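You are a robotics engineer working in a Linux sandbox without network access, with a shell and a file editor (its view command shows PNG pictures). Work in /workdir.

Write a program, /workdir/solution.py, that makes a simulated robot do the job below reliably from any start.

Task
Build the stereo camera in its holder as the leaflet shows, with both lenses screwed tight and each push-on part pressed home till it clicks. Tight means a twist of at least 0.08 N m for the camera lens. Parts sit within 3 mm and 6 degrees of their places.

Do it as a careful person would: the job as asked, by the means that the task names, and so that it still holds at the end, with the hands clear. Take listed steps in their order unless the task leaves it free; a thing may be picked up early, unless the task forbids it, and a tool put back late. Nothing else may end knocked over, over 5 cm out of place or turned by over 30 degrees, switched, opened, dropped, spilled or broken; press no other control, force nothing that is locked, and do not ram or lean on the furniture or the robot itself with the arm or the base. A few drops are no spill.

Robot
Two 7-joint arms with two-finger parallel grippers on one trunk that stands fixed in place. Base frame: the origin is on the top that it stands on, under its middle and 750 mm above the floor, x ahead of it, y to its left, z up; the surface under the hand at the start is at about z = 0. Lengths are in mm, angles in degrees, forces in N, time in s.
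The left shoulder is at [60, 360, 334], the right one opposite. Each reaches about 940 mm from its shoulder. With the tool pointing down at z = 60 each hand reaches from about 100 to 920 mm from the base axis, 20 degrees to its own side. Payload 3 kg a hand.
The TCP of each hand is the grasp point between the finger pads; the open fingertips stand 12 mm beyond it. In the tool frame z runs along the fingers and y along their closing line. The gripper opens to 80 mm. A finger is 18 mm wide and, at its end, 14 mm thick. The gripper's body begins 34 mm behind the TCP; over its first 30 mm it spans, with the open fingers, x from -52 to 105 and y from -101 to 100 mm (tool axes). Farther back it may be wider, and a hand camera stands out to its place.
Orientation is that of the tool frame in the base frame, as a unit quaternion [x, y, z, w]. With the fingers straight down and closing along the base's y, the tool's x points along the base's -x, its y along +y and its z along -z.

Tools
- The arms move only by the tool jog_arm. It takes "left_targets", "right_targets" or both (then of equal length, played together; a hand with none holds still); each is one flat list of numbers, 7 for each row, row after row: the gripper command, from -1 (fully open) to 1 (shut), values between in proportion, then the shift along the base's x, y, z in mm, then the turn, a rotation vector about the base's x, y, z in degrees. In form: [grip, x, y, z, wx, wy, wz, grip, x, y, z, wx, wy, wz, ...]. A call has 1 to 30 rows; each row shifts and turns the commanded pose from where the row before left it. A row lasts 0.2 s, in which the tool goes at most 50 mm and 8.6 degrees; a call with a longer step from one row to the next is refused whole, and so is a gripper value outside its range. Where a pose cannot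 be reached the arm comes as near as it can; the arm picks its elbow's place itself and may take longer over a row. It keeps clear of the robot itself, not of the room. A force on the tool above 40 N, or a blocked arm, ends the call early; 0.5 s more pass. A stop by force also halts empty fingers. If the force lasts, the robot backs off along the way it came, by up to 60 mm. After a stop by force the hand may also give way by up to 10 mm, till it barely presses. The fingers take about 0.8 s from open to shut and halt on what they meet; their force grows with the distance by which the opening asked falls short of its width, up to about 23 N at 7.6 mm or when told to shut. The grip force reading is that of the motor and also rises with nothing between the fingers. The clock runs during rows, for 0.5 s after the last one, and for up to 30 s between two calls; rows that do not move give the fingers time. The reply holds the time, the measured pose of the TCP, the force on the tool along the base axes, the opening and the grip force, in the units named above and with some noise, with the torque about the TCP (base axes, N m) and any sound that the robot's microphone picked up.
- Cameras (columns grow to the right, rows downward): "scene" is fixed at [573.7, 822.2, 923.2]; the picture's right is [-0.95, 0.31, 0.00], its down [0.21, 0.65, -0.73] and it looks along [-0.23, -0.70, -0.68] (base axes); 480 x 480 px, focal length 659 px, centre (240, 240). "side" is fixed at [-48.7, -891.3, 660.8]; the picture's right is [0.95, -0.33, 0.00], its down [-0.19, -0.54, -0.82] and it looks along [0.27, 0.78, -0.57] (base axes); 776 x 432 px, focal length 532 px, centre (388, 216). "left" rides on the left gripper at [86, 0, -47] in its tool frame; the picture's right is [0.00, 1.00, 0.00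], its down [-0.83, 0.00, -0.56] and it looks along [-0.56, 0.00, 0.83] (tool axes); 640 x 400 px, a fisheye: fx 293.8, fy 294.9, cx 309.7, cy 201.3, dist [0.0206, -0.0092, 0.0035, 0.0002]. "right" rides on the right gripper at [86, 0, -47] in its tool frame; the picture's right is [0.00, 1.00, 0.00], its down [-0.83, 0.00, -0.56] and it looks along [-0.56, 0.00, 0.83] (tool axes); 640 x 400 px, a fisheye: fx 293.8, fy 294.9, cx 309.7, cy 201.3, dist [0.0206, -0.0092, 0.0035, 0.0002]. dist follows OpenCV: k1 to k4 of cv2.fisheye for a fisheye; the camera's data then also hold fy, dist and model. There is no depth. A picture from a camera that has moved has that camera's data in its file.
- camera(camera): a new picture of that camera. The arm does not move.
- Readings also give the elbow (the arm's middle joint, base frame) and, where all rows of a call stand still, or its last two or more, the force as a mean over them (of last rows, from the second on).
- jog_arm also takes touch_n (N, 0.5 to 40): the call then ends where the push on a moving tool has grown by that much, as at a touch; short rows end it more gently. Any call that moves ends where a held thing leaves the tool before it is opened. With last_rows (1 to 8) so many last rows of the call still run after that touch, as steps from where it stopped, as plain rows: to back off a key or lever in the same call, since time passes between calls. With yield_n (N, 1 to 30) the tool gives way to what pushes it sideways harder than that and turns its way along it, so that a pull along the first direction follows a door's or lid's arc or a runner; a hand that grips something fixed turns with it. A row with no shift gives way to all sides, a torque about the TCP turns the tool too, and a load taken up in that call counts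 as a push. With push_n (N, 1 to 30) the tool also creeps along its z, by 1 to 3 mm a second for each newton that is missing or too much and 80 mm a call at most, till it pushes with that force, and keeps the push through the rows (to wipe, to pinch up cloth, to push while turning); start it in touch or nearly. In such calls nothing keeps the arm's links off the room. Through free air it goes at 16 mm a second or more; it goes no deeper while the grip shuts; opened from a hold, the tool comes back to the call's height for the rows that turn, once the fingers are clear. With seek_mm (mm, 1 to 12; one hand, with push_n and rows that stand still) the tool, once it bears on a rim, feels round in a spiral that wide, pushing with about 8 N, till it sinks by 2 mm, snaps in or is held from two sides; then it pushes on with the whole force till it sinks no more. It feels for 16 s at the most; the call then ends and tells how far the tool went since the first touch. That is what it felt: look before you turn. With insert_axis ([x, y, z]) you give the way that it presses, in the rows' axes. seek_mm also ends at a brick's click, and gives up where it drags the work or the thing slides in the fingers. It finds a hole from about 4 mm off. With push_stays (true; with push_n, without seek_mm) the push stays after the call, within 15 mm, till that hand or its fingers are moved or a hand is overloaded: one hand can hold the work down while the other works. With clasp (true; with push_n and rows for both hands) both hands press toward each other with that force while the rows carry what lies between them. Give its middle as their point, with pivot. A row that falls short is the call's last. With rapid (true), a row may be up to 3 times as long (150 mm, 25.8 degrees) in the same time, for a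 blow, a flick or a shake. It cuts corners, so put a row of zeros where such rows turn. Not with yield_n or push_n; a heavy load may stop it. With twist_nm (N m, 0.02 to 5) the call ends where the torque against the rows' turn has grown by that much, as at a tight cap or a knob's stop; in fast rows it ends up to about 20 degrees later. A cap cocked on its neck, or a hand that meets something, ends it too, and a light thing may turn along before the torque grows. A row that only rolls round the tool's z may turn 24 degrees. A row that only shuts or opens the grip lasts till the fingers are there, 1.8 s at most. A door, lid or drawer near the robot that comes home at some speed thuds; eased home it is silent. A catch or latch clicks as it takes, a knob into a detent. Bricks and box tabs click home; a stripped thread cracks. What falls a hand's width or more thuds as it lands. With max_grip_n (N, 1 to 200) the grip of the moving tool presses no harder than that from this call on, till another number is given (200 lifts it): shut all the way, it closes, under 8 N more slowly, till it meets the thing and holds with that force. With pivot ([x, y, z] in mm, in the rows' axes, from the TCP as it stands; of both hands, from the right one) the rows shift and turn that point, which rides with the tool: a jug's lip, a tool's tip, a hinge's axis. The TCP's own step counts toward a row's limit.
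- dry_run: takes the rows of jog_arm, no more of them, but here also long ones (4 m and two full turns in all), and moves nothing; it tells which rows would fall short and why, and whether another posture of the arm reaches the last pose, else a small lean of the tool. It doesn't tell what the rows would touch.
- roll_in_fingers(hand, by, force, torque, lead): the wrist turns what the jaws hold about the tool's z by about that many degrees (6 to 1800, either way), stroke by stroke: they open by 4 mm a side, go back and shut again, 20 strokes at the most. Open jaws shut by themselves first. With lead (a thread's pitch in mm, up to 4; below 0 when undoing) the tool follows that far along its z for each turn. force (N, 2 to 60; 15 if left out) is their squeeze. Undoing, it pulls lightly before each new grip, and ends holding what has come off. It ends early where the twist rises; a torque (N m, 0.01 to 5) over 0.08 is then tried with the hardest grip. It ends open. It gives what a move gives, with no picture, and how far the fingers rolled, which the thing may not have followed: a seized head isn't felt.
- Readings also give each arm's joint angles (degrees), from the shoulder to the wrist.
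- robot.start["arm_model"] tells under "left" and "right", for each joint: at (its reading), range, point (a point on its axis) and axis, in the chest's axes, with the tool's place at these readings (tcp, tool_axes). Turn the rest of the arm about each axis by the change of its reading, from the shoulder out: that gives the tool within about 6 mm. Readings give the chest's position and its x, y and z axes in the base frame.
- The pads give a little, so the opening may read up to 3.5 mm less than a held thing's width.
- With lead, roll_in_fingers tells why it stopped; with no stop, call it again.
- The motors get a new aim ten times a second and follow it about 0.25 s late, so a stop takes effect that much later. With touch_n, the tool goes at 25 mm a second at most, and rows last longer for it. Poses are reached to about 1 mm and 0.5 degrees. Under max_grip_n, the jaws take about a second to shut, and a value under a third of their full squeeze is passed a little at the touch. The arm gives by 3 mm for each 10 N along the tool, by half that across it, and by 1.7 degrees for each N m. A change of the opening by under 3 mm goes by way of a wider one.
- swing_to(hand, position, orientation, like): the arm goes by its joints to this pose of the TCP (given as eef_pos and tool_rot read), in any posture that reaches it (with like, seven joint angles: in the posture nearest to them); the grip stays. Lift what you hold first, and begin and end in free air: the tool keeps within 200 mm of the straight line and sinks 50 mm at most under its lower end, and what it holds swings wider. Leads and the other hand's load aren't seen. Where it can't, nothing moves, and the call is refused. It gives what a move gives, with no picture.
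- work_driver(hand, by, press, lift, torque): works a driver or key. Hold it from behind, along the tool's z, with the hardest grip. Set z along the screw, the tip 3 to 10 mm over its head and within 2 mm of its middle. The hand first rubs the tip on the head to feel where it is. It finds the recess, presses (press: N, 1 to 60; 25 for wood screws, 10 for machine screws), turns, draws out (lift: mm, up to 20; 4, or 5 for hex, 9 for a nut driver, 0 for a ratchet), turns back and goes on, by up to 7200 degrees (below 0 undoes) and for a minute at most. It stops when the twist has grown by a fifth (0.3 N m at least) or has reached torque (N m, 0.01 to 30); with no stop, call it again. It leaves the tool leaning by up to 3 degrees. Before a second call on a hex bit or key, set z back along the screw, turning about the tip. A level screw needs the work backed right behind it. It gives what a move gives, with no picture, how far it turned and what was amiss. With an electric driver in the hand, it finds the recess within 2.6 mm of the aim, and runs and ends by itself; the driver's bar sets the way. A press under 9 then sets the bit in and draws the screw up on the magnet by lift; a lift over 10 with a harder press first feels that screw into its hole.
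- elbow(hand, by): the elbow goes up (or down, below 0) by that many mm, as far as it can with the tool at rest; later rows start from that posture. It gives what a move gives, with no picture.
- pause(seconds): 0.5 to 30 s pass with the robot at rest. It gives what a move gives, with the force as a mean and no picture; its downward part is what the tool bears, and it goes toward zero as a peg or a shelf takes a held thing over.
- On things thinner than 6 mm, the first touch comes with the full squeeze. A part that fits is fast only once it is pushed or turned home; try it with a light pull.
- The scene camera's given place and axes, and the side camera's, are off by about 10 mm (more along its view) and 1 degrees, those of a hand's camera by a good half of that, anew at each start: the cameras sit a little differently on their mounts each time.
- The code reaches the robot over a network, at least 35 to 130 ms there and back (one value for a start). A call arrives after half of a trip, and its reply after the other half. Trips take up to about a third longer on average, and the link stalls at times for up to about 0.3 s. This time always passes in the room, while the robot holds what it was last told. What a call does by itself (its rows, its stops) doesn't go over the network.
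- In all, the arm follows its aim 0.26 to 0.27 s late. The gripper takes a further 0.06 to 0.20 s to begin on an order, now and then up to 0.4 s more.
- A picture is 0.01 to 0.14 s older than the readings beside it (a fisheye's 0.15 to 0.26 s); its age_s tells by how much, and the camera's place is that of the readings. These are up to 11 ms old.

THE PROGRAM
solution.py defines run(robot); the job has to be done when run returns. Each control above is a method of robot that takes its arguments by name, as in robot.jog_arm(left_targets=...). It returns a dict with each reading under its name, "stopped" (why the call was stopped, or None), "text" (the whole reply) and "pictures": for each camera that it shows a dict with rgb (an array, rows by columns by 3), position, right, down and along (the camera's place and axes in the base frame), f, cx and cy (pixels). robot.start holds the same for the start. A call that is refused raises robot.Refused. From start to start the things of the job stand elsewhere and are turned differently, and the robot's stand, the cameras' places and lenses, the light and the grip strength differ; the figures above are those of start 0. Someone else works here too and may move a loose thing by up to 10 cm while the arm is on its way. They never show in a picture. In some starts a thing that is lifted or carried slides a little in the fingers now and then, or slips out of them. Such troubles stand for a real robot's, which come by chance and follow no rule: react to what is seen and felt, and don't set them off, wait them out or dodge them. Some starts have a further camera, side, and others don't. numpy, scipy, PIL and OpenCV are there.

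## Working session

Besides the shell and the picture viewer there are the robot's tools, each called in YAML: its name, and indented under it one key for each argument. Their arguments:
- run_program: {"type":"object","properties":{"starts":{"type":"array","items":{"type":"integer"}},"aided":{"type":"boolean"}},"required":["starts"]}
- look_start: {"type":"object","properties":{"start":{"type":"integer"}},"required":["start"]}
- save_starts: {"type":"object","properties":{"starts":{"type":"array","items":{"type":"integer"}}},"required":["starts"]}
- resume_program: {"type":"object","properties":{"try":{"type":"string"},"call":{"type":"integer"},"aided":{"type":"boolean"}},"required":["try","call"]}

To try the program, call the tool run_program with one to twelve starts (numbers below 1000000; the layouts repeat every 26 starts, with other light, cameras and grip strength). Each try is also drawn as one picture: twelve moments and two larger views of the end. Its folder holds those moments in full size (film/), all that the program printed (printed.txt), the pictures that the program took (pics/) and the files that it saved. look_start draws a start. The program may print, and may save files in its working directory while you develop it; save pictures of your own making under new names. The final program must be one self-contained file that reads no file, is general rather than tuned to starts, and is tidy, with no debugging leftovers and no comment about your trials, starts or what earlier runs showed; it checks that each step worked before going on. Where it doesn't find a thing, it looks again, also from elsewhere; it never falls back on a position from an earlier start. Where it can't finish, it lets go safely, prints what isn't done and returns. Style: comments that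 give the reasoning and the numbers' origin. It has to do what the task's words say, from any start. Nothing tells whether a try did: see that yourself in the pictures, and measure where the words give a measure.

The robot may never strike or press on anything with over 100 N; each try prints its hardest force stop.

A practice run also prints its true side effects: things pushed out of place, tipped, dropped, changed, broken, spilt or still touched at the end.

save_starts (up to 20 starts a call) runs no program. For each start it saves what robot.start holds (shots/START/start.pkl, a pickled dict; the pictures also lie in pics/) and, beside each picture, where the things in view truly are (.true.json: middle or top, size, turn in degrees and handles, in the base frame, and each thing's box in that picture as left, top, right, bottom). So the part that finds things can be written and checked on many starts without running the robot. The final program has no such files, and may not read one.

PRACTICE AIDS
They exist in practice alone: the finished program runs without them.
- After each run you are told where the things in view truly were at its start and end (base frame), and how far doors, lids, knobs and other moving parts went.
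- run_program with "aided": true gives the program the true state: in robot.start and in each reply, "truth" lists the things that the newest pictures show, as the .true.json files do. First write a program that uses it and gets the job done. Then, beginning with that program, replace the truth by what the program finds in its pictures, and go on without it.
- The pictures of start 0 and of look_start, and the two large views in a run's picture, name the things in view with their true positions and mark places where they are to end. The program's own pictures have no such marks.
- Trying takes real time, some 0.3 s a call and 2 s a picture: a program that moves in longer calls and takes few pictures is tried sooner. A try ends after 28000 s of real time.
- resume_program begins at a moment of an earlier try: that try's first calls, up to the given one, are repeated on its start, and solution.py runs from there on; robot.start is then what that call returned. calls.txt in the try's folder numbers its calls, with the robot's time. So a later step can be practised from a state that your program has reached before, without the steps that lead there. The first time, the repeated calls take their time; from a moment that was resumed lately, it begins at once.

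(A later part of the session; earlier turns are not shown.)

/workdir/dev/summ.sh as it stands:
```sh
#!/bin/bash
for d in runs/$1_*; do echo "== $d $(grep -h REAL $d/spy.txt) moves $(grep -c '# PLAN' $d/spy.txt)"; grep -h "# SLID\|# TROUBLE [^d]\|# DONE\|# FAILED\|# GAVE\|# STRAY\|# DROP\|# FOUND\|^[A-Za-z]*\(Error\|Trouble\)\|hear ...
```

run_program:
  starts: [184,185,187,188,189,190]
  aided: true

```text
start 184: the program ran to its end; ended at 860 s after 366 calls; force stops 0; side effects: none; picture: runs/032_start184/film.png
truly, at the start (base frame, mm): heat sink middle [283.0, 266.0, 7.0], turned -114.0 degrees; image sensor middle [212.0, 137.0, 6.0], turned -59.0 degrees; lens mount middle [377.0, 152.0, 9.0], turned -92.0 degrees; image sensor middle [283.0, 168.0, 6.0], turned -98.0 degrees; lens mount middle [353.0, 263.0, 9.0], turned -66.0 degrees; tracking marker middle [405.0, -383.0, 25.0], turned -94.0 degrees; tracking marker middle [403.0, -419.0, 25.0], turned -94.0 degrees; tracking marker middle [400.0, -455.0, 25.0], turned -94.0 degrees; tracking marker middle [397.0, -491.0, 25.0], turned -94.0 degrees; processor module middle [99.0, 100.0, 10.0], turned -60.0 degrees; pattern projector middle [160.0, 245.0, 17.0], turned -117.0 degrees; camera lens middle [414.0, -269.0, 29.0], turned -94.0 degrees; camera lens middle [409.0, -329.0, 29.0], turned -94.0 degrees; camera cover middle [353.0, -52.0, 22.0], turned -82.0 degrees; lens hood middle [270.0, -341.0, 15.0], turned -70.0 degrees; work lamp middle [346.0, -288.0, 9.0], turned -69.0 degrees
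truly, at the end (base frame, mm): heat sink middle [250.0, -109.0, 39.0], turned 125.0 degrees; image sensor middle [240.0, 91.0, 6.0], turned -76.0 degrees; lens mount middle [377.0, 152.0, 9.0], turned -92.0 degrees; image sensor middle [283.0, 166.0, 6.0], turned -99.0 degrees; lens mount middle [353.0, 263.0, 9.0], turned -66.0 degrees; tracking marker middle [405.0, -383.0, 25.0], turned -94.0 degrees; tracking marker middle [403.0, -419.0, 25.0], turned -94.0 degrees; tracking marker middle [400.0, -455.0, 25.0], turned -94.0 degrees; tracking marker middle [397.0, -491.0, 25.0], turned -94.0 degrees; processor module middle [250.0, -109.0, 30.0], turned 90.0 degrees; pattern projector middle [250.0, -109.0, 49.0], turned -102.0 degrees; camera lens middle [414.0, -269.0, 29.0], turned -94.0 degrees; camera lens middle [409.0, -329.0, 29.0], turned -94.0 degrees; camera cover middle [422.0, -56.0, 22.0], turned -82.0 degrees; lens hood middle [270.0, -341.0, 15.0], turned -70.0 degrees; work lamp middle [346.0, -288.0, 9.0], turned -69.0 degrees
Trouble: dropped processor module.
Trouble: the part slipped out of the right hand.
Trouble: dropped image sensor.
Trouble: the part slipped out of the right hand.
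Trouble: dropped image sensor.
Not done: image sensor (0 of 2 fitted).
Not done: lens mount (0 of 2 fitted).
Not done: camera lens (0 of 2 fitted).
Not done: camera cover (0 of 1 fitted).
Not done: work lamp (0 of 2 fitted).
Not done: lens hood (0 of 2 fitted).
Not done: tracking marker (0 of 4 fitted).

start 185: the program ran to its end; ended at 1576 s after 671 calls; force stops 0; side effects: none; picture: runs/032_start185/film.png
truly, at the start (base frame, mm): heat sink middle [140.0, 227.0, 7.0], turned -69.0 degrees; image sensor middle [251.0, 126.0, 6.0], turned -114.0 degrees; lens mount middle [365.0, 120.0, 9.0], turned -68.0 degrees; image sensor middle [279.0, 252.0, 6.0], turned -83.0 degrees; lens mount middle [359.0, 219.0, 9.0], turned -118.0 degrees; tracking marker middle [439.0, -335.0, 25.0], turned -90.0 degrees; tracking marker middle [439.0, -371.0, 25.0], turned -90.0 degrees; tracking marker middle [439.0, -407.0, 25.0], turned -90.0 degrees; tracking marker middle [439.0, -443.0, 25.0], turned -90.0 degrees; processor module middle [127.0, 134.0, 10.0], turned -64.0 degrees; pattern projector middle [240.0, 197.0, 17.0], turned -56.0 degrees; camera lens middle [440.0, -220.0, 29.0], turned -90.0 degrees; camera lens middle [440.0, -280.0, 29.0], turned -90.0 degrees; camera cover middle [363.0, -91.0, 22.0], turned -92.0 degrees; lens hood middle [346.0, -293.0, 15.0], turned -68.0 degrees; work lamp middle [112.0, -242.0, 9.0], turned -69.0 degrees
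truly, at the end (base frame, mm): heat sink middle [251.0, -109.0, 39.0], turned -55.0 degrees; image sensor middle [251.0, -184.0, 26.0], turned -90.0 degrees; lens mount middle [251.0, -35.0, 40.0], turned -90.0 degrees; image sensor middle [250.0, -35.0, 26.0], turned 90.0 degrees; lens mount middle [251.0, -185.0, 40.0], turned 90.0 degrees; tracking marker middle [439.0, -334.0, 25.0], turned -90.0 degrees; tracking marker middle [439.0, -370.0, 25.0], turned -90.0 degrees; tracking marker middle [439.0, -406.0, 25.0], turned -90.0 degrees; tracking marker middle [439.0, -442.0, 25.0], turned -90.0 degrees; processor module middle [250.0, -110.0, 30.0], turned 90.0 degrees; pattern projector middle [250.0, -110.0, 49.0], turned 90.0 degrees; camera lens middle [499.0, -201.0, 24.0], turned -58.0 degrees; camera lens middle [439.0, -279.0, 29.0], turned -90.0 degrees; camera cover middle [363.0, -91.0, 22.0], turned -92.0 degrees; lens hood middle [346.0, -293.0, 15.0], turned -68.0 degrees; work lamp middle [112.0, -242.0, 9.0], turned -69.0 degrees
Trouble: the processor module is no longer where it was.
Trouble: dropped processor module.
Trouble: dropped pattern projector.
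Trouble: dropped heat sink.
Trouble: dropped image sensor.
Trouble: dropped lens mount.
Trouble: dropped camera lens.
Trouble: the camera lens isn't to be found.
Trouble: the camera lens isn't to be found.
Not done: camera lens (0 of 2 fitted).
Not done: camera cover (0 of 1 fitted).
Not done: work lamp (0 of 2 fitted).
Not done: lens hood (0 of 2 fitted).
Not done: tracking marker (0 of 4 fitted).

start 187: the program ran to its end; ended at 2082 s after 985 calls; force stops 0; side effects: none; picture: runs/032_start187/film.png
truly, at the start (base frame, mm): heat sink middle [149.0, 206.0, 7.0], turned -113.0 degrees; image sensor middle [309.0, 119.0, 6.0], turned -101.0 degrees; lens mount middle [402.0, 142.0, 9.0], turned -113.0 degrees; image sensor middle [258.0, 228.0, 6.0], turned -111.0 degrees; lens mount middle [353.0, 217.0, 9.0], turned -97.0 degrees; tracking marker middle [381.0, -450.0, 25.0], turned -85.0 degrees; tracking marker middle [385.0, -485.0, 25.0], turned -85.0 degrees; tracking marker middle [388.0, -521.0, 25.0], turned -85.0 degrees; tracking marker middle [391.0, -557.0, 25.0], turned -85.0 degrees; processor module middle [170.0, 84.0, 10.0], turned -125.0 degrees; pattern projector middle [194.0, 298.0, 17.0], turned -98.0 degrees; camera lens middle [371.0, -335.0, 29.0], turned -85.0 degrees; camera lens middle [377.0, -395.0, 29.0], turned -85.0 degrees; camera cover middle [415.0, -51.0, 22.0], turned -79.0 degrees; lens hood middle [292.0, -336.0, 15.0], turned -110.0 degrees; work lamp middle [134.0, -260.0, 9.0], turned -113.0 degrees
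truly, at the end (base frame, mm): heat sink middle [250.0, -109.0, 39.0], turned -103.0 degrees; image sensor middle [250.0, -185.0, 26.0], turned -90.0 degrees; lens mount middle [250.0, -34.0, 40.0], turned -89.0 degrees; image sensor middle [250.0, -34.0, 26.0], turned 90.0 degrees; lens mount middle [250.0, -184.0, 40.0], turned 92.0 degrees; tracking marker middle [381.0, -450.0, 25.0], turned -85.0 degrees; tracking marker middle [486.0, -503.0, 7.0], turned -79.0 degrees; tracking marker middle [387.0, -521.0, 25.0], turned -85.0 degrees; tracking marker middle [233.0, -231.0, 65.0], turned 35.0 degrees; processor module middle [250.0, -109.0, 30.0], turned 90.0 degrees; pattern projector middle [250.0, -109.0, 49.0], turned -71.0 degrees; camera lens middle [250.0, -184.0, 61.0], turned -98.0 degrees; camera lens middle [250.0, -34.0, 61.0], turned -29.0 degrees; camera cover middle [250.0, -109.0, 42.0], turned -90.0 degrees; lens hood middle [250.0, -184.0, 71.0], turned -140.0 degrees; work lamp middle [250.0, -141.0, 65.0], turned -111.0 degrees
Trouble: dropped processor module.
Trouble: dropped pattern projector.
Trouble: dropped image sensor.
Trouble: the part slipped out of the left hand.
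Trouble: dropped camera lens.
Trouble: the part slipped out of the right hand.
Trouble: dropped tracking marker.
Trouble: no hand can stand the fallen tracking marker up.
Trouble: no hand can stand the fallen tracking marker up.
Not done: tracking marker (1 of 4 fitted).

start 188: the program ran to its end; ended at 871 s after 352 calls; force stops 0; side effects: none; picture: runs/032_start188/film.png
truly, at the start (base frame, mm): heat sink middle [232.0, 332.0, 7.0], turned -70.0 degrees; image sensor middle [294.0, 216.0, 6.0], turned -96.0 degrees; lens mount middle [358.0, 232.0, 9.0], turned -80.0 degrees; image sensor middle [296.0, 281.0, 6.0], turned -81.0 degrees; lens mount middle [351.0, 361.0, 9.0], turned -93.0 degrees; tracking marker middle [365.0, -308.0, 25.0], turned -91.0 degrees; tracking marker middle [364.0, -344.0, 25.0], turned -91.0 degrees; tracking marker middle [364.0, -380.0, 25.0], turned -91.0 degrees; tracking marker middle [363.0, -416.0, 25.0], turned -91.0 degrees; processor module middle [225.0, 213.0, 10.0], turned -110.0 degrees; pattern projector middle [238.0, 383.0, 17.0], turned -62.0 degrees; camera lens middle [367.0, -193.0, 29.0], turned -91.0 degrees; camera lens middle [366.0, -253.0, 29.0], turned -91.0 degrees; camera cover middle [353.0, 16.0, 22.0], turned -95.0 degrees; lens hood middle [265.0, -238.0, 15.0], turned -101.0 degrees; work lamp middle [165.0, -233.0, 9.0], turned -57.0 degrees
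truly, at the end (base frame, mm): heat sink middle [249.0, -10.0, 39.0], turned 169.0 degrees; image sensor middle [256.0, 93.0, 30.0], turned -70.0 degrees; lens mount middle [358.0, 232.0, 9.0], turned -80.0 degrees; image sensor middle [442.0, -258.0, 6.0], turned -180.0 degrees; lens mount middle [351.0, 361.0, 9.0], turned -93.0 degrees; tracking marker middle [365.0, -308.0, 25.0], turned -91.0 degrees; tracking marker middle [364.0, -344.0, 25.0], turned -91.0 degrees; tracking marker middle [364.0, -380.0, 25.0], turned -91.0 degrees; tracking marker middle [363.0, -416.0, 25.0], turned -91.0 degrees; processor module middle [250.0, -10.0, 30.0], turned 90.0 degrees; pattern projector middle [250.0, -10.0, 49.0], turned -107.0 degrees; camera lens middle [367.0, -193.0, 29.0], turned -91.0 degrees; camera lens middle [366.0, -253.0, 29.0], turned -91.0 degrees; camera cover middle [353.0, 16.0, 22.0], turned -95.0 degrees; lens hood middle [265.0, -238.0, 15.0], turned -101.0 degrees; work lamp middle [165.0, -233.0, 9.0], turned -57.0 degrees
Trouble: dropped processor module.
Trouble: the part slipped out of the right hand.
Trouble: dropped image sensor.
Trouble: dropped image sensor.
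Not done: image sensor (0 of 2 fitted).
Not done: lens mount (0 of 2 fitted).
Not done: camera lens (0 of 2 fitted).
Not done: camera cover (0 of 1 fitted).
Not done: work lamp (0 of 2 fitted).
Not done: lens hood (0 of 2 fitted).
Not done: tracking marker (0 of 4 fitted).

start 189: the program ran to its end; ended at 8205 s after 3974 calls; force stops 0; side effects: none; picture: runs/032_start189/film.png
truly, at the start (base frame, mm): heat sink middle [89.0, 213.0, 7.0], turned -82.0 degrees; image sensor middle [300.0, 213.0, 6.0], turned -106.0 degrees; lens mount middle [368.0, 235.0, 9.0], turned -62.0 degrees; image sensor middle [275.0, 352.0, 6.0], turned -91.0 degrees; lens mount middle [419.0, 338.0, 9.0], turned -62.0 degrees; tracking marker middle [370.0, -305.0, 25.0], turned -90.0 degrees; tracking marker middle [370.0, -341.0, 25.0], turned -90.0 degrees; tracking marker middle [370.0, -377.0, 25.0], turned -90.0 degrees; tracking marker middle [370.0, -413.0, 25.0], turned -90.0 degrees; processor module middle [85.0, 125.0, 10.0], turned -58.0 degrees; pattern projector middle [257.0, 404.0, 17.0], turned -95.0 degrees; camera lens middle [371.0, -190.0, 29.0], turned -90.0 degrees; camera lens middle [371.0, -250.0, 29.0], turned -90.0 degrees; camera cover middle [369.0, 34.0, 22.0], turned -91.0 degrees; lens hood middle [276.0, -257.0, 15.0], turned -107.0 degrees; work lamp middle [89.0, -147.0, 9.0], turned -72.0 degrees
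truly, at the end (base frame, mm): heat sink middle [250.0, -9.0, 39.0], turned 94.0 degrees; image sensor middle [312.0, 173.0, 6.0], turned -104.0 degrees; lens mount middle [368.0, 235.0, 9.0], turned -62.0 degrees; image sensor middle [274.0, 270.0, 6.0], turned -91.0 degrees; lens mount middle [419.0, 338.0, 9.0], turned -62.0 degrees; tracking marker middle [370.0, -305.0, 25.0], turned -90.0 degrees; tracking marker middle [370.0, -341.0, 25.0], turned -90.0 degrees; tracking marker middle [370.0, -377.0, 25.0], turned -90.0 degrees; tracking marker middle [370.0, -413.0, 25.0], turned -90.0 degrees; processor module middle [250.0, -9.0, 30.0], turned -90.0 degrees; pattern projector middle [250.0, -9.0, 49.0], turned -60.0 degrees; camera lens middle [371.0, -190.0, 29.0], turned -90.0 degrees; camera lens middle [371.0, -250.0, 29.0], turned -90.0 degrees; camera cover middle [369.0, 34.0, 22.0], turned -91.0 degrees; lens hood middle [276.0, -257.0, 15.0], turned -107.0 degrees; work lamp middle [89.0, -147.0, 9.0], turned -72.0 degrees
Trouble: dropped pattern projector.
Trouble: the pattern projector didn't stay where it was put.
Trouble: dropped heat sink.
Trouble: the right arm doesn't reach where it has to go.
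Trouble: dropped image sensor.
Trouble: dropped image sensor.
Not done: image sensor (0 of 2 fitted).
Not done: lens mount (0 of 2 fitted).
Not done: camera lens (0 of 2 fitted).
Not done: camera cover (0 of 1 fitted).
Not done: work lamp (0 of 2 fitted).
Not done: lens hood (0 of 2 fitted).
Not done: tracking marker (0 of 4 fitted).

start 190: the program ran to its end; ended at 1103 s after 496 calls; force stops 0; side effects: none; picture: runs/032_start190/film.png
truly, at the start (base frame, mm): heat sink middle [158.0, 256.0, 7.0], turned -114.0 degrees; image sensor middle [323.0, 146.0, 6.0], turned -100.0 degrees; lens mount middle [439.0, 165.0, 9.0], turned -94.0 degrees; image sensor middle [333.0, 212.0, 6.0], turned -55.0 degrees; lens mount middle [369.0, 284.0, 9.0], turned -56.0 degrees; tracking marker middle [385.0, -395.0, 25.0], turned -84.0 degrees; tracking marker middle [389.0, -431.0, 25.0], turned -84.0 degrees; tracking marker middle [393.0, -467.0, 25.0], turned -84.0 degrees; tracking marker middle [397.0, -503.0, 25.0], turned -84.0 degrees; processor module middle [85.0, 134.0, 10.0], turned -82.0 degrees; pattern projector middle [77.0, 218.0, 17.0], turned -67.0 degrees; camera lens middle [372.0, -281.0, 29.0], turned -84.0 degrees; camera lens middle [379.0, -341.0, 29.0], turned -84.0 degrees; camera cover middle [418.0, -41.0, 22.0], turned -82.0 degrees; lens hood middle [268.0, -305.0, 15.0], turned -89.0 degrees; work lamp middle [339.0, -161.0, 9.0], turned -103.0 degrees
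truly, at the end (base frame, mm): heat sink middle [249.0, -60.0, 39.0], turned 96.0 degrees; image sensor middle [323.0, 146.0, 6.0], turned -100.0 degrees; lens mount middle [439.0, 165.0, 9.0], turned -94.0 degrees; image sensor middle [333.0, 212.0, 6.0], turned -55.0 degrees; lens mount middle [369.0, 284.0, 9.0], turned -56.0 degrees; tracking marker middle [385.0, -395.0, 25.0], turned -84.0 degrees; tracking marker middle [389.0, -431.0, 25.0], turned -84.0 degrees; tracking marker middle [393.0, -467.0, 25.0], turned -84.0 degrees; tracking marker middle [397.0, -503.0, 25.0], turned -84.0 degrees; processor module middle [250.0, -60.0, 30.0], turned -90.0 degrees; pattern projector middle [250.0, -60.0, 49.0], turned -150.0 degrees; camera lens middle [372.0, -281.0, 29.0], turned -84.0 degrees; camera lens middle [379.0, -341.0, 29.0], turned -84.0 degrees; camera cover middle [418.0, -41.0, 22.0], turned -82.0 degrees; lens hood middle [268.0, -305.0, 15.0], turned -89.0 degrees; work lamp middle [339.0, -161.0, 9.0], turned -103.0 degrees
Trouble: dropped pattern projector.
Trouble: the right arm doesn't reach where it has to go.
Trouble: the right arm doesn't reach where it has to go.
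The hands aren't both at rest: the right arm doesn't reach where it has to go.
Not done: image sensor (0 of 2 fitted).
Not done: lens mount (0 of 2 fitted).
Not done: camera lens (0 of 2 fitted).
Not done: camera cover (0 of 1 fitted).
Not done: work lamp (0 of 2 fitted).
Not done: lens hood (0 of 2 fitted).
Not done: tracking marker (0 of 4 fitted).
```

```bash
cd /workdir; dev/summ.sh 032 | grep -v start189 | cut -c1-150 | awk '/^==/{n=0} {n++; if(n<42) print}'
```

```text
== runs/032_start184    # REAL 969 cpu 180 moves 9
   # DROP processor module row 2 11 from [99.39 99.82] hand [171.4  37.8  66.4]
   # FOUND processor module ready
   # STRAY truth [121.0, 82.0, 10.0] tilt 0 err [ 0.   -0.35  0.  ] 0
   # SLID 5.289803515404206
   # TROUBLE the part slipped out of the right hand
   # FOUND heat sink astray
   # STRAY truth [295.0, 164.0, 18.0] tilt 0 err [-0.17  0.25  0.14] 0
   # FOUND heat sink ready
   # STRAY truth [350.0, -137.0, 7.0] tilt 0 err [ 0.38 -0.06  0.  ] 0
   # DROP image sensor row 4 8 from [211.8  137.19] hand [251.8 -35.1  82.6]
   # FOUND image sensor astray
   # STRAY truth [240.0, 72.0, 12.0] tilt 22 err [0.47 0.42 0.03] -1
   # TROUBLE the part slipped out of the right hand
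   # FOUND image sensor ready
   # STRAY truth [240.0, 91.0, 6.0] tilt 0 err [ 0.17  0.39 -0.5 ] 0
   # DROP image sensor row 1 10 from [282.67 167.03] hand [276.1  91.   58.2]
   # GAVE UP
   # FAILED
== runs/032_start185    # REAL 1746 cpu 362 moves 16
   # TROUBLE the processor module is no longer where it was
   # DROP processor module row 4 10 from [183.44 110.14] hand [249.7 -57.1  85.9]
   # FOUND processor module astray
   # STRAY truth [235.0, 11.0, 37.0] tilt 0 err [-0.11  0.01  0.48] 0
   # FOUND processor module ready
   # STRAY truth [310.0, 169.0, 10.0] tilt 0 err [ 0.3  -0.14  0.  ] 0
   # DROP pattern projector row 2 14 from [239.61 196.48] hand [265.5  92.3  61.7]
   # FOUND pattern projector astray
   # STRAY truth [265.0, 170.0, 9.0] tilt 90 err [ 0.43 -0.08 -0.1 ] 0
   # FOUND pattern projector ready
   # STRAY truth [146.0, 60.0, 17.0] tilt 0 err [-0.4  -0.18  0.  ] 0
   # DROP heat sink row 1 16 from [139.15 226.69] hand [187.1 155.6  45.5]
   # FOUND heat sink ready
   # STRAY truth [146.0, 215.0, 7.0] tilt 0 err [0.5  0.09 0.  ] 0
   # DROP image sensor row 2 14 from [278.46 251.71] hand [280.2 151.5  37.8]
   # FOUND image sensor ready
   # STRAY truth [281.0, 215.0, 6.0] tilt 0 err [-0.29  0.5  -0.5 ] 0
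   # DROP lens mount row 1 16 from [359.44 218.91] hand [377.  106.1  71.8]
   # FOUND lens mount ready
   # STRAY truth [363.0, 217.0, 9.0] tilt 0 err [-0.06  0.39 -0.5 ] 0
   # DROP camera lens row 1 10 from [ 439.61 -219.81] hand [ 364.3 -212.1   88.5]
   # TROUBLE the camera lens isn't to be found
   # TROUBLE the camera lens isn't to be found
   # GAVE UP
   # FAILED
== runs/032_start187    # REAL 2296 cpu 321 moves 25
   # DROP processor module row 1 9 from [170.25  83.57] hand [193.9  23.3  72.2]
   # FOUND processor module ready
   # STRAY truth [169.0, 86.0, 10.0] tilt 0 err [0.07 0.17 0.  ] 0
   # DROP pattern projector row 9 18 from [193.75 296.81] hand [265.6  11.5  82.6]
   # FOUND pattern projector ready
   # STRAY truth [264.0, 79.0, 17.0] tilt 0 err [-0.39 -0.13  0.  ] 0
   # DROP image sensor row 2 12 from [257.91 227.48] hand [267.2 119.8  50.5]
   # FOUND image sensor ready
   # STRAY truth [262.0, 186.0, 6.0] tilt 0 err [-0.16  0.63 -0.5 ] 0
   # TROUBLE the part slipped out of the left hand
   # FOUND lens mount ready
   # STRAY truth [366.0, 185.0, 9.0] tilt 0 err [ 0.42 -0.69 -0.5 ] 0
   # DROP camera lens row 1 20 from [ 375.82 -395.04] hand [ 386.5 -331.4   70.2]
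   # FOUND camera lens astray
   # STRAY truth [487.0, -361.0, 13.0] tilt 90 err [ 0.58  0.23 -0.13] -0
   # FOUND camera lens astray
   # STRAY truth [458.0, 136.0, 13.0] tilt 90 err [ 0.2   0.32 -0.15] -0
   # TROUBLE the part slipped out of the right hand
   # FOUND camera lens astray
   # STRAY truth [405.0, 207.0, 13.0] tilt 90 err [ 0.11 -0.39 -0.13] -0
   # FOUND camera lens ready
   # STRAY truth [357.0, 268.0, 21.0] tilt 0 err [-0.55 -0.15  0.  ] 0
   # DROP tracking marker row 2 29 from [ 383.82 -485.61] hand [ 409.6 -431.7   83.9]
   # FOUND tracking marker astray
   # STRAY truth [486.0, -503.0, 7.0] tilt 86 err [-0.08 -0.41  0.48] 2
   # TROUBLE no hand can stand the fallen tracking marker up
   # FOUND tracking marker astray
   # STRAY truth [486.0, -503.0, 7.0] tilt 86 err [ 0.11 -0.34  0.42] 0
   # TROUBLE no hand can stand the fallen tracking marker up
   # GAVE UP
   # FAILED
== runs/032_start188    # REAL 968 cpu 177 moves 9
   # DROP processor module row 4 10 from [224.56 213.3 ] hand [252.2  44.5  83.9]
   # FOUND processor module astray
   # STRAY truth [248.0, 169.0, 19.0] tilt 16 err [-0.14  0.16  0.02] 1
   # FOUND processor module ready
   # STRAY truth [202.0, 221.0, 10.0] tilt 0 err [ 0.61 -0.17  0.  ] 0
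   # TROUBLE the part slipped out of the right hand
   # FOUND heat sink ready
   # STRAY truth [237.0, 301.0, 7.0] tilt 0 err [-0.26  0.75  0.  ] 0
   # DROP image sensor row 4 9 from [296.   280.71] hand [262.6 106.9  81.7]
   # FOUND image sensor astray
   # STRAY truth [284.0, 180.0, 11.0] tilt 18 err [-0.07 -0.03  0.12] 0
   # FOUND image sensor ready
   # STRAY truth [442.0, -258.0, 6.0] tilt 0 err [-0.3   0.13 -0.5 ] 0
   # DROP image sensor row 4 6 from [293.33 216.05] hand [249.6  62.7  84.6]
   # GAVE UP
   # FAILED
   # DROP pattern projector row 3 18 from [256.95 403.83] hand [274.  271.5  56.7]
   # FOUND pattern projector astray
   # STRAY truth [268.0, 343.0, 28.0] tilt 0 err [-0.55  0.31  0.04] 0
   # TROUBLE the pattern projector didn't stay where it was put
   # FOUND pattern projector astray
   # STRAY truth [468.0, -58.0, 9.0] tilt 90 err [0.2  0.38 0.02] -1
   # FOUND pattern projector astray
   # STRAY truth [117.0, -42.0, 9.0] tilt 90 err [-0.41  0.01 -0.05] -0
   # FOUND pattern projector astray
   # STRAY truth [117.0, 13.0, 9.0] tilt 90 err [-0.56 -0.33 -0.13] -0
   # FOUND pattern projector astray
   # STRAY truth [440.0, -132.0, 9.0] tilt 90 err [ 0.37  0.54 -0.15] -0
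   # FOUND pattern projector astray
   # STRAY truth [442.0, -130.0, 9.0] tilt 90 err [-0.3  -0.32 -0.12] -0
   # FOUND pattern projector ready
   # STRAY truth [98.0, 92.0, 17.0] tilt 0 err [-0.15  0.08  0.  ] 0
   # DROP heat sink row 4 19 from [ 88.74 213.2 ] hand [196.6 163.1  57.6]
   # FOUND heat sink astray
   # STRAY truth [144.0, 177.0, 16.0] tilt 90 err [-0.49  0.24 -0.04] -0
   # FOUND heat sink astray
   # STRAY truth [144.0, -98.0, 15.0] tilt 90 err [ 0.16 -0.5   1.05] -1
   # FOUND heat sink astray
   # STRAY truth [144.0, -98.0, 15.0] tilt 90 err [-0.06  0.19  1.06] -1
   # FOUND heat sink astray
== runs/032_start190    # REAL 1141 cpu 175 moves 13
   # DROP pattern projector row 8 22 from [ 77.19 218.38] hand [286.1 160.9  57.5]
   # FOUND pattern projector astray
   # STRAY truth [254.0, 150.0, 9.0] tilt 90 err [-0.44  0.17 -0.2 ] 0
   # FOUND pattern projector astray
   # STRAY truth [98.0, 92.0, 17.0] tilt 180 err [-0.19 -0.33 -1.13] -0
   # FOUND pattern projector astray
   # STRAY truth [250.0, 160.0, 9.0] tilt 90 err [ 1.02  0.36 -0.17] 0
   # FOUND pattern projector astray
   # STRAY truth [97.0, 92.0, 17.0] tilt 180 err [ 0.02  0.11 -1.11] -1
   # FOUND pattern projector astray
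   # STRAY truth [244.0, 162.0, 9.0] tilt 90 err [ 0.35  0.9  -0.16] -0
   # FOUND pattern projector astray
   # STRAY truth [98.0, 92.0, 17.0] tilt 180 err [-0.24  0.53 -1.14] -0
   # FOUND pattern projector astray
   # STRAY truth [251.0, 162.0, 9.0] tilt 90 err [ 1.    0.18 -0.13] 0
   # FOUND pattern projector astray
   # STRAY truth [98.0, 92.0, 17.0] tilt 180 err [-0.24  0.37 -1.17] -0
   # FOUND pattern projector astray
   # STRAY truth [246.0, 163.0, 9.0] tilt 90 err [ 0.03 -0.49 -0.19] -0
   # FOUND pattern projector ready
   # STRAY truth [98.0, 92.0, 17.0] tilt 0 err [-0.41  0.61  0.  ] 0
   # TROUBLE the right arm doesn't reach where it has to go
   # TROUBLE the right arm doesn't reach where it has to go
   # GAVE UP
   # FAILED
```

```bash
cd /workdir; ls; wc -l src/*.py; cat dev/mk.sh; cat dev/run_job.py; cat dev/tamper.py; cat dev/summ.sh
```

```text
dev
pics
runs
shots
solution.py
src
start0
v
    77 src/10_geometry.py
   127 src/20_shapes.py
   119 src/25_parts.py
   185 src/30_vision.py
   163 src/35_finding.py
    62 src/37_fallen.py
   151 src/40_hand.py
   103 src/50_bench.py
    87 src/60_routes.py
   231 src/70_survey.py
   108 src/72_search.py
   236 src/75_plan.py
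   149 src/77_rescue.py
   338 src/80_job.py
  2136 total
#!/bin/bash
cd /workdir; { for f in src/[0-8]*.py; do cat $f; echo; echo; done; cat dev/spy.py -; } > solution.py
def fmt(s): return '%s y%d t%d s%d h%d o%d c%.1f'%(s.hand.name[0],s.hand.polar(s.tool)[3],*s.grasp.hold[:3],s.opening-s.grasp.width,s.cost)
def run(robot):
    global say
    spy=Spy(robot); say=lambda *a: spy.say('   #',*a); B=Builder(spy); b=B.bench; shots=[]
    look=Hand.look
    def look2(self):
        got=[]
        class R: 
            def camera(_,**kw):
                r=spy.camera(**kw); got.append(r); return r
        self.robot=R(); sh=look(self); self.robot=spy
        shots.append((self.name,got[0]['pictures'][self.name],sh.tool,self.opening,sh.table,spy.n,[(t.kind.name,t.place,t.seated,t.held) for t in b.things],got[0].get('truth'))); return sh
    Hand.look=look2
    check=Builder.check_load
    def check2(self,hand,thing,shot):
        P=shot.tool@thing.held@pose(z=thing.kind.size[2]/2)
        c=[t for t in getattr(spy,'seen',[]) if t['name']==thing.kind.name]
        if c:
            t=min(c,key=lambda t:np.linalg.norm(t['centre']-P[:3,3])); say('truth in hand',shot.tool[:3,:3].T@(t['centre']-P[:3,3]),'tilt',t['tilt'],'yaw %.0f'%wrap(t['yaw']-yaw_of(P),180))
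        check(self,hand,thing,shot)
    Builder.check_load=check2
    survey=Bench.survey; D={}
    def survey2(self):
        far=survey(self)
        if D: return far
        say('SURVEY',self.holder.place[:2,3],'%.2f'%yaw_of(self.holder.place),[(inverse(CAMERA_IN_TOOL)@h.mount)[:3,3] for h in self.hands],'cpu %.0f'%time.process_time())
        D.update(mounts=[h.mount for h in b.hands],holder=b.holder.place,things=[(t.kind.name,t.place) for t in b.things],walls=b.walls); return far
    Bench.survey=survey2
    guesses=Search.guesses; near=[]
    def guesses2(self,S,kind,spot):
        near.append((kind.name,spot,list(range(len(shots)-len(S),len(shots))),[(t.kind.name,t.place) for t in b.things])); return guesses(self,S,kind,spot)
    Search.guesses=guesses2
    enter=Search.enter
    def enter2(self,thing,place):
        enter(self,thing,place); c=(thing.place@pose(z=thing.kind.size[2]/2))[:3,3]
        T=[t for s in shots[-3:] for t in s[7] or [] if t['name']==thing.kind.name]
        if T:
            t=min(T,key=lambda t:np.linalg.norm(t['centre']-c)); say('STRAY truth',t['centre'],'tilt',t['tilt'],'err',c-t['centre'],'%.0f'%(tilt_of(thing.place)-t['tilt']))
    Search.enter=enter2
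    if 'tamper' in globals(): tamper(B,spy)
    give_up=Builder.give_up
    def give_up2(self): D['failed']=True; give_up(self)
    Builder.give_up=give_up2
    try: B.build(); say('FAILED' if 'failed' in D else 'DONE')
    except Exception:
        say('FAILED',traceback.format_exc())
        for h in b.hands: h.look()
    say('REAL %.0f cpu %.0f'%(time.time()-spy.t0,time.process_time()))
    pickle.dump(dict(D,shots=shots,near=near,truth=list(spy.truth.values())),open('scene.pkl','wb'))
CHANCE=0.45; MOST_REPEATS=1
def tamper(B,spy):
    import os
    rng=np.random.default_rng(int(os.getcwd().split('start')[-1])); b=B.bench; travel=Bench.travel; count={}
    def travel2(self,hand,goal,load=None,then=()):
        if load and not load.astray and count.get(load.kind,0)<len(STEP_OF[load.kind].seats) and B.stance is not B.pick:
            count[load.kind]=count.get(load.kind,0)+1
            if rng.random()<CHANCE:
                self.make_way_for(hand)
                way=next((w for w in self.way(hand,goal,load,low_routes) if hand.could_follow(w,then)),None)
                if way:
                    rows=rows_through(hand.tool,way,hand.command,45.)
                    i=min(len(rows)-1,rng.integers(1,5) if rng.random()<.75 else rng.integers(1,len(rows))); hand.aim_opening(load.width+8)
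                    hand.jog(rows[:i]+[[hand.command,*r[1:]] for r in rows[i:i+3]]); hand.set_opening(0)
                    say('DROP',load.kind.name,'row',i,len(rows),'from',load.place[:2,3],'hand',hand.tool[:3,3])
                    raise Trouble('dropped '+load.kind.name)
        return travel(self,hand,goal,load,then)
    Bench.travel=travel2
    find=Search.find_lost
    def find2(self,shots):
        try: find(self,shots)
        except Trouble as e:
            t=b.lost[0]
            if t.kind not in (LAMP,HOOD,MARKER,SINK) or 'to be found' not in str(e): raise
            say('STRAY NOT FOUND',t.kind.name); b.lost.remove(t); t.place=b.empty_seats(STEP_OF[t.kind])[0]; t.seated,t.astray=True,False; b.things.append(t); find2(self,shots)
    Search.find_lost=find2
#!/bin/bash
for d in runs/$1_*; do echo "== $d $(grep -h REAL $d/spy.txt) moves $(grep -c '# PLAN' $d/spy.txt)"; grep -h "# SLID\|# TROUBLE [^d]\|# DONE\|# FAILED\|# GAVE\|# STRAY\|# DROP\|# FOUND\|^[A-Za-z]*\(Error\|Trouble\)\|heard: \(pop\|crack\)\|leaves${2:+\|$2}" $d/spy.txt | cut -c1-200; done
```

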